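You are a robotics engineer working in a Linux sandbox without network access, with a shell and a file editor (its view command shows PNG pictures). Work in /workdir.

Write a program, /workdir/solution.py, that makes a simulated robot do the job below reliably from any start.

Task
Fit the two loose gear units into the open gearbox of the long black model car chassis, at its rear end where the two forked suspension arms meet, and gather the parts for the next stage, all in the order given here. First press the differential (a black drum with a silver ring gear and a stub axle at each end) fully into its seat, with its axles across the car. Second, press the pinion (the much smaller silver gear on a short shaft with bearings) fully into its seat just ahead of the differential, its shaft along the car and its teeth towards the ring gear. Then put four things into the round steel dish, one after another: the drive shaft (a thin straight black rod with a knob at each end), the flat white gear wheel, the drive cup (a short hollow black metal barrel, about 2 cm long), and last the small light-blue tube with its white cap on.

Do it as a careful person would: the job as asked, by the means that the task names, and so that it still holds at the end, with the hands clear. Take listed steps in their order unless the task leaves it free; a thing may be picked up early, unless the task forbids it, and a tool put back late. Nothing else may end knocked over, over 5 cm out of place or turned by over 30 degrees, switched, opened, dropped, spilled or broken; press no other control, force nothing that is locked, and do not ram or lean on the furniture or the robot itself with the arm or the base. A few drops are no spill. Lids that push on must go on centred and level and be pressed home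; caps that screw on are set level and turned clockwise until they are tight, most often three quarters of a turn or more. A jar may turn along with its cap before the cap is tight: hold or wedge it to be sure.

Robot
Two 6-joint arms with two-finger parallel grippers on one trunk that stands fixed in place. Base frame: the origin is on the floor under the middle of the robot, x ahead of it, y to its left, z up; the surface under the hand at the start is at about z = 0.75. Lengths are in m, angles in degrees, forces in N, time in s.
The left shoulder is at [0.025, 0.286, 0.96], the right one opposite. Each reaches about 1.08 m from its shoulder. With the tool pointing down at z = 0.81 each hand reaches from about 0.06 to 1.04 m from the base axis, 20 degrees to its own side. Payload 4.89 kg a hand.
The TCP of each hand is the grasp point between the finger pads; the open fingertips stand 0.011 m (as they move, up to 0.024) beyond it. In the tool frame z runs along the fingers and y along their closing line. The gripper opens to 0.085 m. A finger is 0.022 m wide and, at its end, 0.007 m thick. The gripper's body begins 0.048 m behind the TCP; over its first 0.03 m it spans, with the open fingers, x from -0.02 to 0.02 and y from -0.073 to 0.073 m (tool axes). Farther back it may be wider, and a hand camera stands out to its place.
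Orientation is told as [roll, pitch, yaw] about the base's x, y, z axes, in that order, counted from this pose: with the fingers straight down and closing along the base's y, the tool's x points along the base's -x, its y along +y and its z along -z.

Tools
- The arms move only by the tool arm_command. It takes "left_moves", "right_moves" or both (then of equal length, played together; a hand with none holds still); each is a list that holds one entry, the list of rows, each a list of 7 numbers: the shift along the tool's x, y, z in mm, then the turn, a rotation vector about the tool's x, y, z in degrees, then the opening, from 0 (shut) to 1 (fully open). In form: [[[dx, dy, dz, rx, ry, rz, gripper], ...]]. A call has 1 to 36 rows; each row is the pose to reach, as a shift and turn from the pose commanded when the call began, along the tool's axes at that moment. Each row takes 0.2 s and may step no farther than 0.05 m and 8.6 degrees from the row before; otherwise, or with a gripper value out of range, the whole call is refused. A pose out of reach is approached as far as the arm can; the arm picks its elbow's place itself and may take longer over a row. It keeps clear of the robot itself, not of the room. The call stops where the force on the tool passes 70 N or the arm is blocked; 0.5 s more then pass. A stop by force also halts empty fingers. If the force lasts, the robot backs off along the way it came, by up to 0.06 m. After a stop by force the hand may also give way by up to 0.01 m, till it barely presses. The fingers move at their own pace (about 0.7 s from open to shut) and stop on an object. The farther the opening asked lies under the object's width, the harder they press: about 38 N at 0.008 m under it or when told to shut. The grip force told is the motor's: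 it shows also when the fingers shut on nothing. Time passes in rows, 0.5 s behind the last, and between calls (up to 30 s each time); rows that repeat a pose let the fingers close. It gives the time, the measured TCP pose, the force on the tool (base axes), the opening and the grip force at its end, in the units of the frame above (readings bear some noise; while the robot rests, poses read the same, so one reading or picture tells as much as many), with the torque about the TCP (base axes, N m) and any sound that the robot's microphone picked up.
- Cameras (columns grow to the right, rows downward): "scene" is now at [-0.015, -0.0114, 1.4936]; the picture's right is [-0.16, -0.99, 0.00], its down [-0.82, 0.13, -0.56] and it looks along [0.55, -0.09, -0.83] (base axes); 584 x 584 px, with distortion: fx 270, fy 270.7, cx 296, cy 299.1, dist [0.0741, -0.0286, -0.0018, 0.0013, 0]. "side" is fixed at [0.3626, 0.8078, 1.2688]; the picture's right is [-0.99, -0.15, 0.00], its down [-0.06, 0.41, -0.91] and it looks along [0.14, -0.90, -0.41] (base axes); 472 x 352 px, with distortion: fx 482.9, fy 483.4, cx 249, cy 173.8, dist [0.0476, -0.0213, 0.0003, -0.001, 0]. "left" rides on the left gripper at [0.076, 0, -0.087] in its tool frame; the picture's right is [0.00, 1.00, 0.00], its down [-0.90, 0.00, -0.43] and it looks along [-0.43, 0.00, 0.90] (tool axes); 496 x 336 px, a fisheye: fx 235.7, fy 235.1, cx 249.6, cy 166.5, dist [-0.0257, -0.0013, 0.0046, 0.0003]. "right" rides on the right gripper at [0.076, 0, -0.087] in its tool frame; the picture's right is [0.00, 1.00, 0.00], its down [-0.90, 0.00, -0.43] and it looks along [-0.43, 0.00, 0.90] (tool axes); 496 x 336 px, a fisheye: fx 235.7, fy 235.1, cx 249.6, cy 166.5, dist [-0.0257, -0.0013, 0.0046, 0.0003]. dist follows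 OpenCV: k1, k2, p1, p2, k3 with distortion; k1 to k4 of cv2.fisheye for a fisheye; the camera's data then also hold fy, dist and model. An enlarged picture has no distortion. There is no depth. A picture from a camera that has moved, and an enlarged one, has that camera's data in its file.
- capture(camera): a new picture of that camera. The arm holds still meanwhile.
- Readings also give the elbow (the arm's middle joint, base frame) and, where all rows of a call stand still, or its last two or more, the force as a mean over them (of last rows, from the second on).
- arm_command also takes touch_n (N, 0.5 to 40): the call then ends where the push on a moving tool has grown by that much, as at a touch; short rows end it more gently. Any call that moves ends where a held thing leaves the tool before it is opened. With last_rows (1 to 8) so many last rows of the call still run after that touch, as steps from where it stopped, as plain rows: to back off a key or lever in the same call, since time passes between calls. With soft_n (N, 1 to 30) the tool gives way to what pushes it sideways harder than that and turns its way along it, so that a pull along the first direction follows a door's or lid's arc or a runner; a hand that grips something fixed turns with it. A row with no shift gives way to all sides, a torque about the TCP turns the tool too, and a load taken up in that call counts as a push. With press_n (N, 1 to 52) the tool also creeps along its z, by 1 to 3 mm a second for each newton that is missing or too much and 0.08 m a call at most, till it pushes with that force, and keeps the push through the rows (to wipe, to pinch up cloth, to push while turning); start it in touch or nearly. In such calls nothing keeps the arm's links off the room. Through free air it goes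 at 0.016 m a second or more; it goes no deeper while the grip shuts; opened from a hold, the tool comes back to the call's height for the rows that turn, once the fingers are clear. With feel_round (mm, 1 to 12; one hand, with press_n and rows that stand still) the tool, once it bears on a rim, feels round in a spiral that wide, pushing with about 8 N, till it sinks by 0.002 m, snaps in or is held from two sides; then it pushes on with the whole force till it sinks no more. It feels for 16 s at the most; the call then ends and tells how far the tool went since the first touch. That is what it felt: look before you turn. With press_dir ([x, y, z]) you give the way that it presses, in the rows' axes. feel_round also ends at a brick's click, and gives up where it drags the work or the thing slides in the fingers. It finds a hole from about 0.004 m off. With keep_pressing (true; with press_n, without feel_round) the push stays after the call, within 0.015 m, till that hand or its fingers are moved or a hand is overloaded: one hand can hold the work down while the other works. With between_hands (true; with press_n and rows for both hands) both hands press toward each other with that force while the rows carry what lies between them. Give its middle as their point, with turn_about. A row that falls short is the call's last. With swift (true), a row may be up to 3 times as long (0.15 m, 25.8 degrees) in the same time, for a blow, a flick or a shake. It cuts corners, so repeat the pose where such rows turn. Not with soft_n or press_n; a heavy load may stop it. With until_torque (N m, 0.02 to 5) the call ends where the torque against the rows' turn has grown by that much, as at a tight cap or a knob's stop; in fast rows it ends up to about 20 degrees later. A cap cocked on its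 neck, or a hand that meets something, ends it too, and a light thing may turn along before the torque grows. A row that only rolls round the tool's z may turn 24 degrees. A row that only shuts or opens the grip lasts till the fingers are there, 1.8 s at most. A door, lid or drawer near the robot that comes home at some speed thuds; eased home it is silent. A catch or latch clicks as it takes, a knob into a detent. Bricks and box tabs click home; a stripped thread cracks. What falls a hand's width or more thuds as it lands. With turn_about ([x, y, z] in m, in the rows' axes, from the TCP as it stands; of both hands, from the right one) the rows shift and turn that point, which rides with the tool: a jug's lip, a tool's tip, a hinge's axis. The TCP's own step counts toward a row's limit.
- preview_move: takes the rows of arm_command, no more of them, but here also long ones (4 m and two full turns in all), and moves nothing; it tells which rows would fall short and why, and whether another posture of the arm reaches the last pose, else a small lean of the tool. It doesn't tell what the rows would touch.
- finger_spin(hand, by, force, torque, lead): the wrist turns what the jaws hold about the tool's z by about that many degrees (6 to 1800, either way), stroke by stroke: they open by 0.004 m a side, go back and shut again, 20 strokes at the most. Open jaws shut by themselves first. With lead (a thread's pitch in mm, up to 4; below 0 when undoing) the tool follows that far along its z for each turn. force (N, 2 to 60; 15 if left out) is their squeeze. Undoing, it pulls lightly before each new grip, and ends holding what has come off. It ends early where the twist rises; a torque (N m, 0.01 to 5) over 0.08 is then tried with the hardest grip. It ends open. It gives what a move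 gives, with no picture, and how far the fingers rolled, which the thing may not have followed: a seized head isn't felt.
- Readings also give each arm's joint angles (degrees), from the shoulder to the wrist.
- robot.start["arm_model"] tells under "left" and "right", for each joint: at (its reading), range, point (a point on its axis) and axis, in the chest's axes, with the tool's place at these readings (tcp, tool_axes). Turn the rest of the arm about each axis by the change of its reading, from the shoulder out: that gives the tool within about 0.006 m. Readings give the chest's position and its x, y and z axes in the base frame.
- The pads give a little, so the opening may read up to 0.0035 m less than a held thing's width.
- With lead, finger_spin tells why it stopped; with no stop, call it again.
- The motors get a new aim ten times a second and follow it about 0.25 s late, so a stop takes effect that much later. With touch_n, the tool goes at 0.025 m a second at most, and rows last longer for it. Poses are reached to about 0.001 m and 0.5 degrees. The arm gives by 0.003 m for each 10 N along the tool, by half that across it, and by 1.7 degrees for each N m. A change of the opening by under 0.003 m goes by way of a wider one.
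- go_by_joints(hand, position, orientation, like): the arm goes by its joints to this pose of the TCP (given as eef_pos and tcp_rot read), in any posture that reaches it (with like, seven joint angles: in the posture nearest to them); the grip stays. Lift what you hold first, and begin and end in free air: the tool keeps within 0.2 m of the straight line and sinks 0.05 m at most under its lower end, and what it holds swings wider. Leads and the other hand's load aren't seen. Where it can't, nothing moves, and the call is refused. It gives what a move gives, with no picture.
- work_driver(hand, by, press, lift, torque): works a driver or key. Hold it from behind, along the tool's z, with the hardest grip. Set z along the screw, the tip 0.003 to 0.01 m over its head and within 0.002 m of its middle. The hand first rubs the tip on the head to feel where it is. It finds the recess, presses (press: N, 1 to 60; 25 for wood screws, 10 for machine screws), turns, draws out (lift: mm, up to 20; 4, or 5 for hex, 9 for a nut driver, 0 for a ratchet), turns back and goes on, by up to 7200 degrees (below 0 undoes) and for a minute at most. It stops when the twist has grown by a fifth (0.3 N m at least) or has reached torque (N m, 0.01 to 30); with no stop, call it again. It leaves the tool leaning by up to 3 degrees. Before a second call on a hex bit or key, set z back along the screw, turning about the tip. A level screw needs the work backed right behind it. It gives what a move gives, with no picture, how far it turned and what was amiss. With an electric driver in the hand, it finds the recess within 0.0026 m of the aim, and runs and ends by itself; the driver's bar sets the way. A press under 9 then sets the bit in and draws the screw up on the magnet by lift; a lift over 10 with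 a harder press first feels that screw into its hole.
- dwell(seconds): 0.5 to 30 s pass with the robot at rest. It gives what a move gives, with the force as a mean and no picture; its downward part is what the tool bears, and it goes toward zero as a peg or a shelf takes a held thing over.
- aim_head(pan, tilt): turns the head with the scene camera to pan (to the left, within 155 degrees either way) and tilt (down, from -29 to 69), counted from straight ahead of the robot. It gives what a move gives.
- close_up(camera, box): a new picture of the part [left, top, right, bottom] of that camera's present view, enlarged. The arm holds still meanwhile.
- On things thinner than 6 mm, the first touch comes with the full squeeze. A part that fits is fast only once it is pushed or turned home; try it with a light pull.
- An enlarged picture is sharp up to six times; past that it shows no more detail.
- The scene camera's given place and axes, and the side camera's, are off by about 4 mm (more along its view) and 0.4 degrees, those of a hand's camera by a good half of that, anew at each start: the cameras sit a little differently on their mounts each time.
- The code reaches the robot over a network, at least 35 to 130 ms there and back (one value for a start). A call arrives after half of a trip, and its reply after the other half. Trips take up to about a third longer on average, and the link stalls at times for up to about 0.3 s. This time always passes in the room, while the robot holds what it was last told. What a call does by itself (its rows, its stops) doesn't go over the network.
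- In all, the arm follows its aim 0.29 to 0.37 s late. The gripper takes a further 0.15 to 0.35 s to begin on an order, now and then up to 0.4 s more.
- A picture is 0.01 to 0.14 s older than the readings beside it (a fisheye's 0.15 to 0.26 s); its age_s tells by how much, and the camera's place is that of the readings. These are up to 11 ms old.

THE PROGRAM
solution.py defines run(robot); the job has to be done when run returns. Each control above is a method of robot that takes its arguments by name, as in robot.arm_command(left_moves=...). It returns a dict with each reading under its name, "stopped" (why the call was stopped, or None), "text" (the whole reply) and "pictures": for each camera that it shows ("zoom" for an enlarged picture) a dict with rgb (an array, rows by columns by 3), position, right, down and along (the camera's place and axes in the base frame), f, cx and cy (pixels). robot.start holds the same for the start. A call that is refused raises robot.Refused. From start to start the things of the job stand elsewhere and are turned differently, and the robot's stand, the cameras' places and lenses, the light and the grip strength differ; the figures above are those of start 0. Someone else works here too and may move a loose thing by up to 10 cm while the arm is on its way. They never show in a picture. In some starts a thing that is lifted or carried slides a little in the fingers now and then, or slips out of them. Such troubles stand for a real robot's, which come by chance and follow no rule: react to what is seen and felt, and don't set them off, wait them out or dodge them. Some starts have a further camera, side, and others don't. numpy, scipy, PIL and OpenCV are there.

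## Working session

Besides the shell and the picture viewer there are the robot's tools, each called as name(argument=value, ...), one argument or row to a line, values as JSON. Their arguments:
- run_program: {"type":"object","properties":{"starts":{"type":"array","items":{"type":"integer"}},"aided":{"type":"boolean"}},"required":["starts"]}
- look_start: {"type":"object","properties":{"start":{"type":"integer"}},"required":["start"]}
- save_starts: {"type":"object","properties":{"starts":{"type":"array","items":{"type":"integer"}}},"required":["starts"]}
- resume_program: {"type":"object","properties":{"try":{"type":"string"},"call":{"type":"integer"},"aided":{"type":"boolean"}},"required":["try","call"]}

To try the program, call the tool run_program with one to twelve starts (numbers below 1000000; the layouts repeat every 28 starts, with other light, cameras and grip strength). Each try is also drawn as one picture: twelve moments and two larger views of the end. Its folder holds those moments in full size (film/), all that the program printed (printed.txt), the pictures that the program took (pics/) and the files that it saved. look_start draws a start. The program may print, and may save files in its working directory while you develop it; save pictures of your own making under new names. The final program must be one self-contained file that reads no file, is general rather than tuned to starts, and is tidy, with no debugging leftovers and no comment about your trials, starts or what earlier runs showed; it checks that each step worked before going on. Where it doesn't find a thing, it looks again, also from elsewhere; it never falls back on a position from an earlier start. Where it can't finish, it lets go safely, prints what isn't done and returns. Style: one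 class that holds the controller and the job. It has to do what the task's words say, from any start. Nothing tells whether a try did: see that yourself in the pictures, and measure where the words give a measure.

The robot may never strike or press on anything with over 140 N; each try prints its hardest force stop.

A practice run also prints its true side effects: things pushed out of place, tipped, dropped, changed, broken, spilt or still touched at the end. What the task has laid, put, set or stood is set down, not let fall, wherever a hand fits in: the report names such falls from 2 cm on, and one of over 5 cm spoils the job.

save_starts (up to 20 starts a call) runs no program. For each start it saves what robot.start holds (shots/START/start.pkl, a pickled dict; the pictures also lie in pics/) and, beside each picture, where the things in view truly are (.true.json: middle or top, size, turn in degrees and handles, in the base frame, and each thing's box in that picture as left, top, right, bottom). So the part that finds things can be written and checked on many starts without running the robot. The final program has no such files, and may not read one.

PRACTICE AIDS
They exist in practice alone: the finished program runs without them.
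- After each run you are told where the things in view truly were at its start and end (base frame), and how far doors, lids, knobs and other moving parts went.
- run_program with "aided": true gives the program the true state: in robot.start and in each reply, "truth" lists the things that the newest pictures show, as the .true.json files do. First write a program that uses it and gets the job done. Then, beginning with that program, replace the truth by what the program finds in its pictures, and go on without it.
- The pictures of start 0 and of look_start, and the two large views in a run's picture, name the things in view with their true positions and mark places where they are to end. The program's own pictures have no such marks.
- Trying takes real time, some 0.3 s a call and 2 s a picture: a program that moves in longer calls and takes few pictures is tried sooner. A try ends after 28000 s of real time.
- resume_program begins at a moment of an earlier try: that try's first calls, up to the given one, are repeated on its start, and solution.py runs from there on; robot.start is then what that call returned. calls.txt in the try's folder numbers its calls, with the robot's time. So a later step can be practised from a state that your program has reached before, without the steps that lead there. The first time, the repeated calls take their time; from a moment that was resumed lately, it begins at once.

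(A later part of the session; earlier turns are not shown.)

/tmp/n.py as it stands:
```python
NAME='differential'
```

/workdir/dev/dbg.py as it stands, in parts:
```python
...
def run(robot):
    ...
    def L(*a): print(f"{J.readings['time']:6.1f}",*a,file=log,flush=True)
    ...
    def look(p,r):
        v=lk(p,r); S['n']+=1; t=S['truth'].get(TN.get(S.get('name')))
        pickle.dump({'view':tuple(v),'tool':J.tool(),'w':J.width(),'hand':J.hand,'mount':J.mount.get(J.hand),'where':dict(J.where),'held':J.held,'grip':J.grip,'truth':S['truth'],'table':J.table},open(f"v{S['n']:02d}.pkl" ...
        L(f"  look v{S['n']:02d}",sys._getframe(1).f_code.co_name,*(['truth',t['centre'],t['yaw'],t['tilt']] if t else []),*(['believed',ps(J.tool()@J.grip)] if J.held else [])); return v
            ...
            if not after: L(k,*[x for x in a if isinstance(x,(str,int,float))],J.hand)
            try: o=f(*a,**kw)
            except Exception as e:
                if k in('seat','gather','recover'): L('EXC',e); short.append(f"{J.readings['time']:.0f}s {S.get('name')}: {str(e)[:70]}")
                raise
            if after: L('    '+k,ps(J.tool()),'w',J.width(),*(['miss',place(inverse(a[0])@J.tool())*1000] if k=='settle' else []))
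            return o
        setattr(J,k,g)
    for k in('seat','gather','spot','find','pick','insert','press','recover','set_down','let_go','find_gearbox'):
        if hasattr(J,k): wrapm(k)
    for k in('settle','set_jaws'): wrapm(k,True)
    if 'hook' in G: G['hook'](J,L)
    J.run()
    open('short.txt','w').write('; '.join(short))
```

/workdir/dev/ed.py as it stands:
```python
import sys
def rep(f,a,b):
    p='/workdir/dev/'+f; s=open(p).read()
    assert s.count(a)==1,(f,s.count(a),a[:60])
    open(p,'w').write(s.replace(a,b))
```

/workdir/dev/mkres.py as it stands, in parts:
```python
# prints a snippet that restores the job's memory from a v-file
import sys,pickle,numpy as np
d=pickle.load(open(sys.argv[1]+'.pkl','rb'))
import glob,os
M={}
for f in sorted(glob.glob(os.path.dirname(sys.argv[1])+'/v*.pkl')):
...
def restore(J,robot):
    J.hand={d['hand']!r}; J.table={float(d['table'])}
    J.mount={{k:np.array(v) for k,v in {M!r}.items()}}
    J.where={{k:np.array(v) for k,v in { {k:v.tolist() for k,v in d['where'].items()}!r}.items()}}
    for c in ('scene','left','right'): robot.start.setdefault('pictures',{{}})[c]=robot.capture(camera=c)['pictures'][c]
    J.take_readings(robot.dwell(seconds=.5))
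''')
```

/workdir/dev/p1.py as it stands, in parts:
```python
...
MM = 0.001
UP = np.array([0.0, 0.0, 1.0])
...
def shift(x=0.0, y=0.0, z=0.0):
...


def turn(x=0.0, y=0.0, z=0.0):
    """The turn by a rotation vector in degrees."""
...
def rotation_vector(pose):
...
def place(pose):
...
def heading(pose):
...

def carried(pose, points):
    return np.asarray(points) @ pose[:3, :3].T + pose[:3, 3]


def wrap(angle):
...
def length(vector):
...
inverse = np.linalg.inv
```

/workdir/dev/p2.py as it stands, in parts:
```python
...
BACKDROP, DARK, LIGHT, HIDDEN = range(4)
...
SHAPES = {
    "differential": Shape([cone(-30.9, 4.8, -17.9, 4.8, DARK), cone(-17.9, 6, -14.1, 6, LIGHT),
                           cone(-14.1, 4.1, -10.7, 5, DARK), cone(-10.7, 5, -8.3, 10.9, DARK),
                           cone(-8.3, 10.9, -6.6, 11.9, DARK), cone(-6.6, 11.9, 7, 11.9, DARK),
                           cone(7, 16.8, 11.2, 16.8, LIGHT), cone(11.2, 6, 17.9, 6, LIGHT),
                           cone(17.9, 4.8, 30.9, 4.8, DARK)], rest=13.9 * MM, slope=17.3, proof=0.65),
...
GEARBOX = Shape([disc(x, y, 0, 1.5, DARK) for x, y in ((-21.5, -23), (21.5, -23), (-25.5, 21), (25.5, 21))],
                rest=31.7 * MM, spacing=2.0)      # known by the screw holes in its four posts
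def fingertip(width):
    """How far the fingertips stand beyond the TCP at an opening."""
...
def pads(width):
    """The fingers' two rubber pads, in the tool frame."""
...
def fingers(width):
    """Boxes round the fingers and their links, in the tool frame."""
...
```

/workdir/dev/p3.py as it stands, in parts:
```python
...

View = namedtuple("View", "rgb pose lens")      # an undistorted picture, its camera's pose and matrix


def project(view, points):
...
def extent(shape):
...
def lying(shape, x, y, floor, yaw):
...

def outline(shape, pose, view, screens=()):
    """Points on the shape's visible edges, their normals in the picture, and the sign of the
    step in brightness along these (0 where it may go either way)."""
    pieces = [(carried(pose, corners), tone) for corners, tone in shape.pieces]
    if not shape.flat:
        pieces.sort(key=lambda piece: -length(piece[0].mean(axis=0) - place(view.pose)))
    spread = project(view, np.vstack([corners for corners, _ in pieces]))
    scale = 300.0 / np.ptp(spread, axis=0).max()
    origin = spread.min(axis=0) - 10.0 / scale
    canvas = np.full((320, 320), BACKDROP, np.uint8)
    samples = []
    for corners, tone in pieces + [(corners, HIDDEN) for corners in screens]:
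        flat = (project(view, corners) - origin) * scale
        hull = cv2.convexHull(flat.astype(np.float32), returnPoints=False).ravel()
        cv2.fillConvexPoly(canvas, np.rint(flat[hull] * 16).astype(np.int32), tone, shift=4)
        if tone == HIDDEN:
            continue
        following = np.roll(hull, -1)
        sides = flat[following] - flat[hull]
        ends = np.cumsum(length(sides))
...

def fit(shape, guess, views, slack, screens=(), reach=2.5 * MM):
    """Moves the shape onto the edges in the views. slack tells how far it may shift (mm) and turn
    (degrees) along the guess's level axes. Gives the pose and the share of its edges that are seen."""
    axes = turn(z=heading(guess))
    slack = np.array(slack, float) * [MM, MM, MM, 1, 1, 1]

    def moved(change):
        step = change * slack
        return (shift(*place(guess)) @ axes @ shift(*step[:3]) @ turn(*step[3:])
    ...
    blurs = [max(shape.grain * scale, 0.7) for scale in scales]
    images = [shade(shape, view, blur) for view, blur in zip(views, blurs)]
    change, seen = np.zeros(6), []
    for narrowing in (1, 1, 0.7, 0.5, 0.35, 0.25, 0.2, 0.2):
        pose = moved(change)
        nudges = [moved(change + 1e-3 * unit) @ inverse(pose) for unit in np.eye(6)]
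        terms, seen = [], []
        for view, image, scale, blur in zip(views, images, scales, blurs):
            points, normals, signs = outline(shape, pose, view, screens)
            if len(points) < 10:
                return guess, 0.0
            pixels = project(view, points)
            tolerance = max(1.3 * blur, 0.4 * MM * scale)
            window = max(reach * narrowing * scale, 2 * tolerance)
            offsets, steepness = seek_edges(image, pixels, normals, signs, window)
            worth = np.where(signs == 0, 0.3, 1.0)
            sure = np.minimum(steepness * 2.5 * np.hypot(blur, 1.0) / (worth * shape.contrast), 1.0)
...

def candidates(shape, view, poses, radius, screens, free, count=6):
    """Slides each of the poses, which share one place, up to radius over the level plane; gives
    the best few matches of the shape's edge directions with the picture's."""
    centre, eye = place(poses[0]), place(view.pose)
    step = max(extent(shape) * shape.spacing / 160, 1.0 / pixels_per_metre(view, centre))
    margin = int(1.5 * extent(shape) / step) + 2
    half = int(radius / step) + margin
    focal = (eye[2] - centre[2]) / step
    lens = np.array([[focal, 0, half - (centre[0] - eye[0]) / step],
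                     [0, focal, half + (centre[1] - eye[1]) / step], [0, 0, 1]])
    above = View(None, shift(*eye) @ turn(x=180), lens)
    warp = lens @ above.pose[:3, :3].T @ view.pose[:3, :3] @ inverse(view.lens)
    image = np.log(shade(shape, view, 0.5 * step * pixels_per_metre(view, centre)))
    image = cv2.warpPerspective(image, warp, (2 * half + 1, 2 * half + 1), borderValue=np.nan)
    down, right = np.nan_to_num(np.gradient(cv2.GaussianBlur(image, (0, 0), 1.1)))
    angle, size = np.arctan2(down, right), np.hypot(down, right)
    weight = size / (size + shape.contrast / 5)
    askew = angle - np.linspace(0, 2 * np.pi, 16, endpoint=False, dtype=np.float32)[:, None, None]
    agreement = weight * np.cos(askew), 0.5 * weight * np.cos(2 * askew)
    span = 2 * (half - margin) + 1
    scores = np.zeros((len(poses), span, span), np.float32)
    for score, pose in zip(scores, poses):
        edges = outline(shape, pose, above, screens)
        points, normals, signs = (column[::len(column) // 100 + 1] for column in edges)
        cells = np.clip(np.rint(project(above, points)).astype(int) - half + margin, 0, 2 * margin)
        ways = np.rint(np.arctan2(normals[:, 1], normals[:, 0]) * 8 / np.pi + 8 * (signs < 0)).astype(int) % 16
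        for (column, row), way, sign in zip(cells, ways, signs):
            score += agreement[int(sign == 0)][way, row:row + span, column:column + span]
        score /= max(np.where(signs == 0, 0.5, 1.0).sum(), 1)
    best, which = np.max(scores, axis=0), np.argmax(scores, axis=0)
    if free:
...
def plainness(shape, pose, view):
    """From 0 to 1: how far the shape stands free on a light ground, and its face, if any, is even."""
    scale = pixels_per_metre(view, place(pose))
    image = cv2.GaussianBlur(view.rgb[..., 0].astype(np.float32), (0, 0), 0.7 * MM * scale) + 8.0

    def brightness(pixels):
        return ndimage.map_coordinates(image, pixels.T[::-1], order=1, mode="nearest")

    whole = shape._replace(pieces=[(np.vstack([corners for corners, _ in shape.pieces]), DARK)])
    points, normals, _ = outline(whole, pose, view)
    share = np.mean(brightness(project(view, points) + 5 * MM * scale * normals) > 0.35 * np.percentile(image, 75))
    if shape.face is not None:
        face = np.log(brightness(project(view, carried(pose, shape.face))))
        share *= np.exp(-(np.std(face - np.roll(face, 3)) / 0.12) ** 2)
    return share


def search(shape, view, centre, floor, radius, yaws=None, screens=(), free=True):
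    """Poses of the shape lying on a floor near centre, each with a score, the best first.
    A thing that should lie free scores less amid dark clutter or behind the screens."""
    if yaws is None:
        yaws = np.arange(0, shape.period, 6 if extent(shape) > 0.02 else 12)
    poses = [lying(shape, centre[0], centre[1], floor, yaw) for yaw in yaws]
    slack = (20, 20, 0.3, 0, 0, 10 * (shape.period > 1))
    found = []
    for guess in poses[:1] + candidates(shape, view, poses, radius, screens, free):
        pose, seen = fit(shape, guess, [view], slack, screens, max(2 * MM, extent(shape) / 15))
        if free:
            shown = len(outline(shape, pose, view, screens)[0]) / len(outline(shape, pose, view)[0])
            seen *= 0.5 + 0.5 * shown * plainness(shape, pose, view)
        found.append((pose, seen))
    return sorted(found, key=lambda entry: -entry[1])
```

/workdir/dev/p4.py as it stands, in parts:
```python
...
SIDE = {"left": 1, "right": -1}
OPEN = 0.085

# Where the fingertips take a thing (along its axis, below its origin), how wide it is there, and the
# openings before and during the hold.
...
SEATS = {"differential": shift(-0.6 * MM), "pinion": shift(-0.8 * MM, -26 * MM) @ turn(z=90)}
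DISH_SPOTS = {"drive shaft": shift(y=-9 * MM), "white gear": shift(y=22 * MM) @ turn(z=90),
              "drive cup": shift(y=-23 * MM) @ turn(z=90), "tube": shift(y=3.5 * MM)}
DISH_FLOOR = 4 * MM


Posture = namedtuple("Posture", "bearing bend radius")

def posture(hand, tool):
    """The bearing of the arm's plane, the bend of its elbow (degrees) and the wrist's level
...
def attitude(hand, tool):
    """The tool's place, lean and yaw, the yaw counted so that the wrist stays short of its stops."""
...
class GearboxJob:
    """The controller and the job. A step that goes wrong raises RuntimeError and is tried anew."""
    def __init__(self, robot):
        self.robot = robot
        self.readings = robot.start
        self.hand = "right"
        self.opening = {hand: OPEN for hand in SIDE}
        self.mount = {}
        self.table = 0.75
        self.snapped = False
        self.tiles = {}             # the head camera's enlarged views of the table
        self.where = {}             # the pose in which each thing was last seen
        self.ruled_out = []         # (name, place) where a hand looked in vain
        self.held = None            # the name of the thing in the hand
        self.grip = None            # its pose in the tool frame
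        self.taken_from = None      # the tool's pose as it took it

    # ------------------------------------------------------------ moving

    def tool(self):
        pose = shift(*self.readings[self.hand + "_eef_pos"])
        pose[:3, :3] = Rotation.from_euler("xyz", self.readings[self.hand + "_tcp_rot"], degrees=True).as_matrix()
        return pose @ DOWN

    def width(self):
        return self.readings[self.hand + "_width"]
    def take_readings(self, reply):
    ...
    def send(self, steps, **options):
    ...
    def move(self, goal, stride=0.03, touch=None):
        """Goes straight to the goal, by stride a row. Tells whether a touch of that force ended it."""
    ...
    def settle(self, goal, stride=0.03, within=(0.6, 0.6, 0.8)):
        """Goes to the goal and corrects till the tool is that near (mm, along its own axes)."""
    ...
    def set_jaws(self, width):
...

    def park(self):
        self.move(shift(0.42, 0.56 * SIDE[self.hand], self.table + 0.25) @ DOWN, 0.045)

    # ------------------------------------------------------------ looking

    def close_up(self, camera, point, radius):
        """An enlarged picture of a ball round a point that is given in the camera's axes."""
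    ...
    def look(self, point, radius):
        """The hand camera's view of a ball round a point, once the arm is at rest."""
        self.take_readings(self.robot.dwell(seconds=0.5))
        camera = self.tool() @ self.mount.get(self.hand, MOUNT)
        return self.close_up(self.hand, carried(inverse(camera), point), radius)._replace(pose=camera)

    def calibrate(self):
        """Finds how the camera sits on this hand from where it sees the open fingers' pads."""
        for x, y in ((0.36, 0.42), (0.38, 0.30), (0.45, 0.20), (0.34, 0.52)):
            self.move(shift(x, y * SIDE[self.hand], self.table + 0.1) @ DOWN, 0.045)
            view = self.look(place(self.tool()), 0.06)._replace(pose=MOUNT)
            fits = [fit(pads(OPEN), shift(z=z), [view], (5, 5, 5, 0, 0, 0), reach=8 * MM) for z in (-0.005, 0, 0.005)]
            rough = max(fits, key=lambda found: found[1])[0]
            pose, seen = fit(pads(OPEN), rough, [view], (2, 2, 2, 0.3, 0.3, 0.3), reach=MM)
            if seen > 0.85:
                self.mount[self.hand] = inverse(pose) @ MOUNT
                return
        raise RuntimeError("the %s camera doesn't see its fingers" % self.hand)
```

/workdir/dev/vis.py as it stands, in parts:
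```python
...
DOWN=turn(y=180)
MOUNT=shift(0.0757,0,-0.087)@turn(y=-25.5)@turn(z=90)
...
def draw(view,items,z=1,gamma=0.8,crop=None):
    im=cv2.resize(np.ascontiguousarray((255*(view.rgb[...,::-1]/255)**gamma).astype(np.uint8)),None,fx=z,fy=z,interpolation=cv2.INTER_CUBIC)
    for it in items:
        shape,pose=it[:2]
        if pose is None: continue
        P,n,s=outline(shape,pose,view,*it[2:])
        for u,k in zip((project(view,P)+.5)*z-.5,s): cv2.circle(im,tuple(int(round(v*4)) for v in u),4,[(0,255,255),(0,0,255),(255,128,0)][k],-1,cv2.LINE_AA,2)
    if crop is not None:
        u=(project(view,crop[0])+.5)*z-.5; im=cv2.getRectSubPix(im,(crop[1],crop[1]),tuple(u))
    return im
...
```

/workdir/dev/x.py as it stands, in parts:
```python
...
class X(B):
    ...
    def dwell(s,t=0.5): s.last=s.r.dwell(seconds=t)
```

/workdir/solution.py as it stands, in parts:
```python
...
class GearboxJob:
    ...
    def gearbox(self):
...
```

```bash
cd /workdir; cp -r dev dev_bak2; cat > /tmp/e4.py <<'E'
exec(open('/workdir/dev/ed.py').read())
rep('p3.py','''View = namedtuple("View", "rgb pose lens")      # an undistorted picture, its camera's pose and matrix
''','''# An undistorted picture, its camera's pose and matrix, and the convex bodies that hide parts of it.
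View = namedtuple("View", "rgb pose lens screens", defaults=((),))
''')
rep('p3.py','def outline(shape, pose, view, screens=()):','def outline(shape, pose, view):')
rep('p3.py','for corners in screens]','for corners in view.screens]')
rep('p3.py','def fit(shape, guess, views, slack, screens=(), reach','def fit(shape, guess, views, slack, reach')
rep('p3.py','= outline(shape, pose, view, screens)','= outline(shape, pose, view)')
rep('p3.py','def candidates(shape, view, poses, radius, screens, free, count=6):','def candidates(shape, view, poses, radius, free, count):')
rep('p3.py','turn(x=180), lens)','turn(x=180), lens, view.screens)')
rep('p3.py','outline(shape, pose, above, screens)','outline(shape, pose, above)')
rep('p3.py','''    points, normals, _ = outline(whole, pose, view)
    share = np.mean(brightness(project(view, points) + 5 * MM * scale * normals) > 0.35 * np.percentile(image, 75))
''','''    points, normals, _ = outline(whole, pose, view)
    light = brightness(project(view, points) + 5 * MM * scale * normals) > 0.35 * np.percentile(image, 75)
    share = light.sum() / len(outline(whole, pose, view._replace(screens=()))[0])
''')
s=open('/workdir/dev/p3.py').read()
s=s[:s.index('def search(')]+'''def search(shape, view, centre, floor, radius, yaws=None, free=True):
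    """Poses of the shape lying on a floor near centre, each with a score, the best first.
    A thing that should lie free scores less amid dark clutter or half hidden."""
    if yaws is None:
        yaws = np.arange(0, shape.period, 6 if extent(shape) > 0.02 else 12)
    poses = [lying(shape, centre[0], centre[1], floor, yaw) for yaw in yaws]
    slack = (20, 20, 0.3, 0, 0, 10 * (shape.period > 1))
    found = []
    for guess in poses[:1] + candidates(shape, view, poses, radius, free, 6):
        pose, seen = fit(shape, guess, [view], slack, max(2 * MM, extent(shape) / 15))
        found.append((pose, seen * (0.5 + 0.5 * plainness(shape, pose, view) if free else 1.0)))
    return sorted(found, key=lambda entry: -entry[1])


def search_tumbled(shape, views, centre, heights, radius):
    """Like search, for a thing that may lie at any slope and at any of these heights."""
    found = [(shift(*centre), 0.0)]
    for height in heights:
        poses = [shift(centre[0], centre[1], height) @ turn(z=yaw) @ turn(y=tip)
                 for yaw in np.arange(0, shape.period, 15) for tip in (0, 20, -20, 45, -45, 80, -80)]
        for view in views:
            found += [fit(shape, guess, views, (20, 20, 5, 0, 15, 15), 4 * MM)
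                      for guess in candidates(shape, view, poses, radius, False, 3)]
    return sorted(found, key=lambda entry: -entry[1])
'''
open('/workdir/dev/p3.py','w').write(s)
rep('p1.py','''def carried(''','''def slope(pose):
    return np.degrees(np.arcsin(np.clip(pose[2, 0], -1, 1)))


def carried(''')
s=open('/workdir/dev/p4.py').read()
a,b=s.index('# Where the fingertips'),s.index('DISH_SPOTS')
s=s[:a]+'''# A way to hold a thing: the place on its axis, its width there, how far the fingertips' middle lies
# below and beside that place, the opening asked for, and the fingers' turn away from the axis.
Hold = namedtuple("Hold", "at width below beside squeeze twist")


def hold_at(at, width, below, beside=0, squeeze=0, twist=0):
    return Hold(*np.multiply((at, width, below, beside, squeeze), MM), twist)


STUBS = {"differential": hold_at(-26, 10, 2, -4.5), "pinion": hold_at(-11, 5.7, 2, -6.5)}
HOLDS = {       # the first for a thing that lies free on the table, the others for awkward places
    "differential": [hold_at(-7, 24, 3), hold_at(0, 24, 4, -6), STUBS["differential"], hold_at(26, 10, 2, 4.5),
                     hold_at(9, 33.6, 4, 8)],
    "pinion": [hold_at(-6, 11.5, 3), hold_at(0, 11.5, 3), STUBS["pinion"], hold_at(0, 11.5, 3, 9),
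               hold_at(0, 11.5, 3, -9), hold_at(-2, 27, 3, twist=90)],
    "drive shaft": [hold_at(0, 3.3, 2.2), hold_at(0, 3.3, 2.2), hold_at(13, 3.3, 2.2), hold_at(-13, 3.3, 2.2)],
    "white gear": [hold_at(0, 25.5, 4.2, twist=twist) for twist in (0, 90, 45, -45, 0)],
    "drive cup": [hold_at(0, 12, 4.5), hold_at(0, 12, 4), hold_at(0, 18, 4, twist=90)],
    "tube": [hold_at(7, 17, 2.8, squeeze=10), hold_at(7, 17, 2.8, squeeze=10), hold_at(-15, 21, 2, squeeze=14)],
}
SEATS = {"differential": shift(-0.6 * MM), "pinion": shift(-0.8 * MM, -26 * MM) @ turn(z=90)}
'''+s[b:]
s=s.replace('''DISH_FLOOR = 4 * MM


Posture''','''DISH_FLOOR = 4 * MM

Posture''')
a,b=s.index('        self.ruled_out'),s.index('    # ------------------------------------------------------------ moving')
s=s[:a]+'''        self.home = {}              # the pose in which it lay before it was first taken
        self.held = None            # the name of the thing in the hand
        self.hold = None
        self.grip = None            # its pose in the tool frame

'''+s[b:]
s=s.replace('''        camera = self.tool() @ self.mount.get(self.hand, MOUNT)
        return self.close_up(self.hand, carried(inverse(camera), point), radius)._replace(pose=camera)
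''','''        camera = self.tool() @ self.mount.get(self.hand, MOUNT)
        screens = fingers(self.width())
        if self.held:
            screens += [carried(self.grip, corners) for corners, _ in SHAPES[self.held].pieces]
        view = self.close_up(self.hand, carried(inverse(camera), point), radius)
        return view._replace(pose=camera, screens=[carried(self.tool(), corners) for corners in screens])
''').replace('._replace(pose=MOUNT)','._replace(pose=MOUNT, screens=())')
open('/workdir/dev/p4.py','w').write(s)
E
python3 /tmp/e4.py; cat > dev/p5.py <<'E'

    def spot(self, name):
        """The likeliest poses of a thing in the head camera's pictures."""
        if not self.tiles:
            self.park()
            self.robot.aim_head(pan=-5, tilt=50)
            self.take_readings(self.robot.dwell(seconds=0.5))
            head = inverse(self.close_up("scene", UP, 0.5).pose)
            for centre in [(x, y) for y in (-0.07, -0.4, 0.26) for x in (0.38, 0.8)]:
                self.tiles[centre] = self.close_up("scene", carried(head, [*centre, self.table]), 0.23)
        return distinct([entry for centre, view in self.tiles.items()
                         for entry in search(SHAPES[name], view, centre, self.table, 0.26)], 0.4)

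    def glance(self, name, centre):
        """The likeliest poses of a thing in a hand camera's wide view of the table round a place."""
        if not self.hover(centre):
            return []
        return distinct(search(SHAPES[name], self.look(centre, 0.15), centre, self.table, 0.13), 0.5)

    def leads(self, name):
        """Where to look for a thing: where it was, round about there, and then all over the table."""
        if name in self.where:
            yield self.where[name]
            yield from self.glance(name, place(self.where[name]))
            self.tiles = {}
        yield from self.spot(name)
        for x in (0.4, 0.62, 0.84):
            for y in (-0.3, -0.1, 0.1, 0.3):
                yield from self.glance(name, np.array([x, y, self.table]))

    def examine(self, name, guess):
        """The pose of the thing if it lies flat at that place, on the table or in the dish."""
        shape, area = SHAPES[name], (place(guess), self.table, 0.025)
        inside = name != "dish" and self.in_dish(guess)
        if inside:
            area = place(self.where["dish"]), self.table + DISH_FLOOR, 0.035
        if not self.hover(area[0]):
            return None
        pose, score = search(shape, self.look(area[0], area[2] + extent(shape)), *area, free=not inside)[0]
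        return pose if score > shape.proof - (0.15 if inside else 0.05) else None

    def trace(self, name):
        """The pose of a thing that has tumbled near its last place, from views from several sides."""
        centre = place(self.where[name])
        return None

    def find(self, name):
        """Looks for a loose thing and gives its pose."""
        pose = self.trace(name) if name in self.home else None
        leads = self.leads(name)
        while pose is None:
            guess = next(leads, None)
            if guess is None:
                raise RuntimeError("the %s is not in sight" % name)
            pose = self.examine(name, guess)
        self.where[name] = pose
        return pose

    def in_dish(self, pose):
        return "dish" in self.where and length((place(pose) - place(self.where["dish"]))[:2]) < 0.04

    def sight_gearbox(self, guess):
        """The gearbox's pose as the hand's camera sees it near the guess, or None."""
        yaws = heading(guess) + np.array([0, -2, 2, -4, 4, -6, 6])
        pose = search(GEARBOX, self.look(place(guess), 0.06), place(guess), self.table, 0.035, yaws, free=False)[0][0]
        slack = (3, 3, 0.1, 0, 0, 1) if self.held else (3, 3, 3, 0, 0, 3)
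        pose, seen = fit(GEARBOX, pose, [self.look(place(pose), 0.038)], slack)
        return pose if seen > 0.72 else None

    def find_gearbox(self):
        """Measures the gearbox's pose, and with it the table's height, with the open hand over it."""
        def guesses():
            if self.gearbox is not None:
                yield self.gearbox
                self.tiles = {}
            yield from (pose @ shift(z=GEARBOX.rest) for pose in self.spot("chassis"))

        for guess in guesses():
            for twist in (0, 90 * np.sign(wrap(-heading(guess)))):
                pose = self.sight_gearbox(guess) if self.hover(place(guess), heading(guess) + twist, 0.09) else None
                if pose is not None:
                    self.gearbox, self.table = pose, pose[2, 3] - GEARBOX.rest
                    return
        raise RuntimeError("the gearbox is not in sight")

    # ------------------------------------------------------------ handling

    def choose_hand(self, *points):
        """Changes hands where the other one reaches these places with more ease."""
        def distance(hand):
            return max(posture(hand, shift(*point) @ DOWN).radius for point in points)

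        nearer = min(SIDE, key=distance)
        if nearer != self.hand and distance(self.hand) > 0.62:
            self.park()
            self.hand = nearer

    def within_reach(self, tool):
        """The pose, leaned about the fingertips so that the arm is neither stretched nor cramped."""
        tips = carried(tool, 0.024 * UP)
        bearing = np.radians(posture(self.hand, tool).bearing)
        for lean in sorted(range(-35, 46), key=abs):
            leaned = shift(*tips) @ turn(lean * np.sin(bearing), -lean * np.cos(bearing)) @ shift(*-tips) @ tool
            arm = posture(self.hand, leaned)
            if arm.bend > 20 and arm.radius > 0.29:
                return leaned
        raise RuntimeError("a place is out of the %s hand's reach" % self.hand)

    def rise(self):
        """Draws the empty hand back along its fingers, above the things on the table, and opens it."""
        lack = self.table + 0.09 - self.tool()[2, 3]
        if lack > 0.005:
            self.move(self.within_reach(self.tool() @ shift(z=lack / self.tool()[2, 2])), 0.015)
        self.opening[self.hand] = OPEN

    def park(self):
        self.rise()
        self.move(shift(0.42, 0.56 * SIDE[self.hand], self.table + 0.25) @ DOWN, 0.045)

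    def hover(self, point, yaw=0.0, height=0.11):
        """Brings an open hand over a place. Tells whether one reaches it."""
        tool = shift(point[0], point[1], self.table + height) @ turn(z=yaw) @ DOWN
        if point[0] < 0.2 or not 0.17 < min(posture(hand, tool).radius for hand in SIDE) < 1.05:
            return False
        self.choose_hand(point)
        self.rise()
        self.move(self.within_reach(tool))
        return True

    def grasp_pose(self, pose, hold, lean):
        """The tool's pose for a hold on a thing, leaning by so much along the thing's axis."""
        return self.within_reach(pose @ shift(hold.at) @ turn(y=-lean) @ shift(hold.beside, 0, -hold.below)
                                 @ turn(z=hold.twist) @ DOWN @ shift(z=-fingertip(hold.width)))

    def approach(self, pose, hold, lean):
        self.opening[self.hand] = hold.width + 9 * MM
        goal = self.grasp_pose(pose, hold, lean)
        back = max(0.04, (self.table + 0.068 - goal[2, 3]) / -goal[2, 2])
        self.move(self.within_reach(goal @ shift(z=-back)))

    def grasp(self, name, pose, hold, lean):
        """Lowers the fingers round a thing and shuts them. Tells whether there was room for that."""
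        goal, start = self.grasp_pose(pose, hold, lean), self.tool()
        touched = self.move(goal @ shift(z=-0.014), 0.004, touch=3)
        if not touched:
            self.settle(goal @ shift(z=-0.014), 0.01, (1, 1, 2))
            touched = self.move(goal, 0.0015, touch=3)
        if touched:
            if self.tool()[2, 3] - goal[2, 3] > hold.below - 0.8 * MM:
                self.move(start, 0.008)
                return False
            goal[2, 3] = self.tool()[2, 3] + 0.7 * MM
        self.settle(goal, within=(0.7, 0.7, 0.5))
        self.set_jaws(hold.squeeze)
        self.home.setdefault(name, pose)
        if not 0.7 * hold.width < self.width() < hold.width + 4 * MM:
            self.set_jaws(hold.width + 9 * MM)
            raise RuntimeError("the fingers missed the %s" % name)
        self.held, self.hold, self.grip = name, hold, inverse(self.tool()) @ pose
        if not hold.twist:      # the pads centre and square what they grip
            self.grip = shift(self.grip[0, 3], 0, self.grip[2, 3]) @ turn(y=180 + slope(self.grip))
        return True

    def pick(self, name, lean=0.0):
        """Takes a thing from where it lies. Tells whether it is held in the usual way."""
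        shape, pose, (usual, *others) = SHAPES[name], self.where[name], HOLDS[name]
        askew = wrap(posture(self.hand, pose @ DOWN).bearing - heading(pose))
        pose = pose @ turn(z=shape.period * np.round(askew / shape.period))
        if abs(pose[2, 3] - self.table - shape.rest) < 1.5 * MM and abs(slope(pose) - shape.slope) < 0.1:
            self.approach(pose, usual, lean)
            view = self.look(place(pose), extent(shape) + 0.012)
            pose, seen = fit(shape, pose, [view], (5, 5, 0.3, 0, 0, 5 * (shape.period > 1)))
            if seen < shape.proof:
                raise RuntimeError("the %s has moved" % name)
            self.grasp(name, pose, usual, lean)
        for hold in others:
            if not self.held:
                self.approach(pose, hold, -slope(pose))
                self.grasp(name, pose, hold, -slope(pose))
        if not self.held:
            raise RuntimeError("there is no room for the fingers at the %s" % name)
        self.move(self.within_reach(shift(z=0.033) @ self.tool()), 0.008)
        return self.hold is usual

    def let_go(self, margin=4 * MM):
        """Opens the fingers a little and draws them back along themselves."""
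        self.where[self.held] = self.tool() @ self.grip
        self.held = None
        self.set_jaws(max(self.width(), self.hold.width) + margin)
        self.move(self.within_reach(self.tool() @ shift(z=-0.03)), 0.006)

    def laying_pose(self, spot, floor):
        """The tool's pose that lays the held thing on a floor at a spot, as flat as the wrist allows."""
        shape = SHAPES[self.held]
        tool = lying(shape, *place(spot)[:2], floor, heading(spot)) @ inverse(self.grip)
        lean = attitude(self.hand, tool)[3:6]
        centre = place(tool @ self.grip)
        return shift(*centre) @ turn(*-lean * max(0, 1 - 30 / max(length(lean), 1))) @ shift(*-centre) @ tool

    def set_down(self, goal):
        """Lowers the held thing from above the tool's goal till it touches, and lets it go."""
        self.move(shift(z=-4 * MM) @ goal, 0.0015, touch=2)
        self.let_go()

    def put_back(self):
        """Lays the held thing on the table where it lay at first."""
        goal = self.within_reach(self.laying_pose(self.home[self.held], self.table))
        height = max(self.tool()[2, 3], self.table + 0.085)
        for pose in (self.tool(), goal):
            self.move(self.within_reach(shift(z=height - pose[2, 3]) @ pose), 0.015)
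        self.move(shift(z=0.025) @ goal, 0.01)
        self.set_down(goal)

    def recover(self):
        """Ends with the hand empty and clear."""
        self.tiles = {}
        while self.held:
            self.take_readings(self.robot.dwell(seconds=2))
            if self.width() < self.hold.squeeze + 0.8 * MM:
                self.where[self.held] = self.tool() @ self.grip
                self.held = None
                break
            try:
                self.put_back()
            except RuntimeError:
                if "left the tool" not in self.readings["text"]:
                    raise
        self.rise()

    # ------------------------------------------------------------ the gear units

    def seat(self, name):
        """Takes one gear unit a step towards its seat, from wherever it is."""
        if self.snapped:
            return
        self.find_gearbox()
        off = inverse(self.gearbox @ SEATS[name]) @ self.find(name)
        self.choose_hand(place(self.where[name]), place(self.gearbox))
        lean = self.lean_at(self.gearbox @ SEATS[name] @ shift(HOLDS[name][0].at, 0, 0.022))
        if length(place(off)) < 2.5 * MM and off[0, 0] > 0.99:
            self.work_home(name)
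        elif self.pick(name, lean if name == "differential" else 0.0):
            self.insert(name, SEATS[name] @ turn(x=0.0 if name == "differential" else -lean))
            self.press(name)
        else:
            raise RuntimeError("the %s needs a better hold" % name)
        if not self.snapped:
            raise RuntimeError("the %s hasn't snapped in" % name)

    def lean_at(self, tips):
        """The least lean across the car with which the fingertips reach this place."""
        for lean in sorted(range(-35, 36), key=abs):
            tool = shift(*place(tips)) @ turn(z=heading(self.gearbox)) @ turn(y=-lean) @ DOWN @ shift(z=-0.024)
            if posture(self.hand, tool).bend > 16:
                return lean
        raise RuntimeError("the gearbox is out of reach")

    def insert(self, name, seat):
        """Carries the held unit over its seat, checks both, lowers it in and lets it go."""
        def tool_at(height):
            return shift(z=height) @ self.gearbox @ seat @ inverse(self.grip)

        over = shift(*0.6 * (place(self.gearbox) - place(self.gearbox @ seat))) @ tool_at(0.025)
        self.move(shift(*(place(self.tool()) - place(over))[:2]) @ over, 0.01)
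        self.move(over, 0.02)
        pose = self.sight_gearbox(self.gearbox)
        if pose is None or length(place(pose) - place(self.gearbox)) > 0.012:
            raise RuntimeError("the chassis has moved")
        self.gearbox = pose
        self.move(tool_at(0.024), 0.004)
        self.check_grip()
        self.settle(tool_at(0.018 if name == "differential" else 0.013), 0.004, (0.4, 0.5, 1))
        if not self.move(tool_at(0.009), 0.001, touch=2):
            self.settle(tool_at(0.009), within=(0.5, 0.6, 1))
            self.move(tool_at(0), 0.0005, touch=2)
        if self.tool()[2, 3] > tool_at(0.01)[2, 3]:
            raise RuntimeError("the %s doesn't enter the gearbox" % name)
        self.let_go(7 * MM)

    def check_grip(self):
        """Measures how the held unit has slid or tipped between the pads."""
        shape = SHAPES[self.held]._replace(backdrop=BACKDROP)
        view = self.look(place(self.tool() @ self.grip), 0.038)
        view = view._replace(pose=self.mount[self.hand], screens=fingers(self.width()))
        slack = (2, 0.3, 2, 0, 8 if self.held == "differential" else 0, 0.5)
        pose, seen = max((fit(shape, self.grip @ turn(y=tip), [view], slack) for tip in (0, slack[4], -slack[4])),
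                         key=lambda found: found[1])
        sight = place(pose) - place(view.pose)
        slide = place(pose) - place(self.grip)
        slide -= sight * (slide @ sight) / (sight @ sight)      # one picture tells little about depth
        tip = rotation_vector(inverse(self.grip) @ pose)[1]
        if seen < 0.5 or length(slide) > 2 * MM or abs(tip) > 10:
            raise RuntimeError("the %s has slid in the fingers" % self.held)
        self.grip = shift(*slide) @ self.grip @ turn(y=tip)

    def press(self, name):
        """Presses on the unit's top with the shut fingers."""
        along, top = (-9 * MM, 12 * MM) if name == "differential" else (-6 * MM, 5.8 * MM)
        tips = self.gearbox @ SEATS[name] @ shift(along, 0, top)
        goal = (shift(*place(tips)) @ turn(z=heading(self.gearbox)) @ turn(y=-self.lean_at(tips @ shift(z=0.015)))
                @ turn(z=heading(SEATS[name])) @ DOWN @ shift(z=-fingertip(0)))
        self.set_jaws(0)
        self.settle(shift(z=0.009) @ goal, 0.005, (1, 1, 2))
        self.move(shift(z=-0.006) @ goal, 0.0005, touch=9)
        self.move(self.within_reach(self.tool() @ shift(z=-0.02)), 0.005)

    def work_home(self, name):
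        """Holds a unit that lies loose in its seat by the shaft, and rocks and presses it by turns.
        The bearings roll on a little along the seat's walls each time, till they snap in."""
        seat = self.gearbox @ SEATS[name]
        self.approach(seat, STUBS[name], 0.0)
        if not self.grasp(name, seat, STUBS[name], 0.0):
            raise RuntimeError("there is no room for the fingers at the %s" % name)
        corners = [(1.2, 0), (1.2, 1), (-1.2, 1), (-1.2, 0), (0, -2), (0, -3.8), (0, -3.8), (0, 0)]
        axes = self.tool()[:3, :3].T @ seat[:3, :3]
        for _ in range(45):
            self.send([[*axes @ [0, across, up], 0, 0, 0] for across, up in np.repeat(corners, 2, axis=0)])
            if self.snapped or self.readings["stopped"]:
                break
        self.let_go()

    # ------------------------------------------------------------ the dish

    def gather(self, name):
        """Lays one thing in its own spot in the dish."""
        centre = place(self.find("dish"))
        if self.in_dish(self.find(name)):
            return
        self.choose_hand(place(self.where[name]), centre)
        self.pick(name)
        spot = shift(*centre) @ DISH_SPOTS[name]
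        if abs(wrap(heading(spot) - posture(self.hand, spot @ DOWN).bearing)) > 90:
            spot = spot @ turn(z=180)
        goal = self.within_reach(self.laying_pose(spot, self.table + DISH_FLOOR))
        self.move(shift(z=0.029) @ goal, 0.02)
        pose, score = search(SHAPES["dish"], self.look(centre, 0.08), centre, self.table, 0.03, free=False)[0]
        if score < 0.55 or length(place(pose) - centre) > 0.011:
            raise RuntimeError("the dish has moved")
        self.settle(shift(z=0.024) @ goal, 0.01, (1, 1, 2))
        self.set_down(goal)
        if not self.in_dish(self.find(name)):
            raise RuntimeError("the %s is not in the dish" % name)

    # ------------------------------------------------------------ the job

    def prepare(self):
        for self.hand in SIDE:
            self.calibrate()
            self.park()

    def attempt(self, step, name):
        self.snapped = False
        for _ in range(TRIES):
            try:
                step(name)
                return
            except (RuntimeError, self.robot.Refused) as trouble:
                print("Trying again:", trouble)
                self.recover()
        raise RuntimeError("too many tries")

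    def run(self):
        steps = [(self.seat, name) for name in SEATS] + [(self.gather, name) for name in DISH_SPOTS]
        try:
            self.prepare()
            while steps:
                self.attempt(*steps[0])
                steps.pop(0)
        except (RuntimeError, self.robot.Refused) as trouble:
            print("Not done: %s (%s)" % (", ".join(name for _, name in steps), trouble))
        self.park()


def run(robot):
    GearboxJob(robot).run()
E
cat > /tmp/e5.py <<'E'
exec(open('/workdir/dev/ed.py').read())
rep('p4.py','''    def park(self):
        self.move(shift(0.42, 0.56 * SIDE[self.hand], self.table + 0.25) @ DOWN, 0.045)

''','')
rep('p4.py','OPEN = 0.085\n','OPEN = 0.085\nTRIES = 10\n')
rep('p4.py','''        self.snapped = False
''','''        self.gearbox = None         # the pose of the differential's seat
        self.snapped = False
''')
open('/workdir/dev/p3.py','a').write('''

def distinct(found, least):
    """The best few poses with at least that score, each at a place of its own."""
    poses = []
    for pose, score in sorted(found, key=lambda entry: -entry[1]):
        if score >= least and all(length(place(pose) - place(other)) > 0.02 for other in poses):
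            poses.append(pose)
    return poses[:3]
''')
rep('vis.py','outline(shape,pose,view,*it[2:])','outline(shape,pose,view)')
rep('dbg.py',"'where':dict(J.where),","'where':dict(J.where),'gearbox':J.gearbox,'mounts':dict(J.mount),'home':dict(J.home),'name':S.get('name'),'fn':sys._getframe(1).f_code.co_name,")
rep('dbg.py',"'let_go','find_gearbox')","'find_gearbox','work_home','put_back','trace','grasp')")
rep('dbg.py',"G['hook'](J,L)","G['hook'](J,L,S)")
rep('mkres.py',"    for c in ('scene'","    J.gearbox=np.array({d['gearbox'].tolist()!r}); J.home={{k:np.array(v) for k,v in { {k:v.tolist() for k,v in d['home'].items()}!r}.items()}}\n    for c in ('scene'")
E
python3 /tmp/e5.py
cat > dev/h_drop.py <<'E'

TRIES=40
def hook(J,L,S):
    import builtins
    globals()['print']=lambda *a,**k: builtins.print(*a,**k) if 'file' in k or 'Not' in str(a[0]) else None
    rng=np.random.default_rng(int(J.readings['left_eef_pos'][0]*1e4)+SEED); left=dict(DROPS)
    def true_pose(name):
        a,b={'pinion':('pinion in its bearings','pinion shaft'),'differential':('differential','crown gear')}[name]
        t=S['all']
        if b not in t: return None
        ax=-np.array(t[b]['axis']); ax/=length(ax)
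        c=t[a]['centre'] if a in t else np.array(t[b]['centre'])-ax*(.001 if name=='pinion' else .003)
        return shift(*c)@turn(z=np.degrees(np.arctan2(ax[1],ax[0])))@turn(y=-np.degrees(np.arcsin(ax[2])))
    ins=J.insert
    def insert(name,seat):
        if not left[name]: return ins(name,seat)
        left[name]-=1
        at=lambda h: shift(z=h)@J.gearbox@seat@inverse(J.grip)
        over=shift(*0.6*(place(J.gearbox)-place(J.gearbox@seat)))@at(.025)
        J.move(shift(*(place(J.tool())-place(over))[:2])@over,.01)
        d=place(J.tool())-place(over); d/=length(d); back=rng.uniform(-.025,.085)
        J.move(shift(*d*max(back,0))@over,.02)
        if back<0: J.move(at(.025+back*.6),.004)
        L('DROP',name,round(back*1000)); J.set_jaws(J.width()+.01); J.move(J.tool()@shift(z=-.025),.01); J.set_jaws(0)
        S['fresh']=True
        raise RuntimeError('injected drop')
    J.insert=insert
    tr=J.trace
    def trace(name):
        if name not in SEATS or not S.pop('fresh',False) and not COLLECT: return tr(name)
        if COLLECT and J.where[name][2,3]<J.table+.02 and length(place(J.where[name])-place(J.gearbox))>.15: return None
        c=place(J.where[name]); c[2]=J.table+.02; S['all']={}; n0=S['n']+1
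        if COLLECT:
            for yaw in (0,90,-90):
                J.hover(c,yaw); J.look(c,.11); S['all'].update(S['truth']); p=true_pose(name)
                if p is not None: J.look(place(p)+rng.normal(0,.004,3),extent(SHAPES[name])+.02); S['all'].update(S['truth'])
            o=true_pose(name)
        else:
            lk=J.look
            def look(*a): v=lk(*a); S['all'].update(S['truth']); return v
            J.look=look; o=tr(name); J.look=lk
        p=true_pose(name); f=lambda p: None if p is None else (place(inverse(J.gearbox)@p)*1000,round(heading(p)),round(slope(p)))
        L('LANDED',name,f(p),'seen',f(o))
        pickle.dump({'name':name,'pose':p,'views':list(range(n0,S['n']+1)),'centre':c,'gearbox':J.gearbox},open(f'drop{n0:03d}.pkl','wb'))
        return o
    J.trace=trace
    pk=J.pick
    def pick(*a):
        try: o=pk(*a); S['bad']=0; return o
        except RuntimeError:
            S['bad']=S.get('bad',0)+1
            if S['bad']>1: J.attempt=None; J.recover=lambda: (_ for _ in ()).throw(RuntimeError('gave up'))
            raise
    J.pick=pick
    J.gather=lambda name: None
E
echo "SEED=0;COLLECT=True;DROPS={'differential':5,'pinion':8}" > /tmp/n.py; sh dev/mk.sh dev/dbg.py /tmp/n.py dev/h_drop.py
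```

```text
(no output)
```

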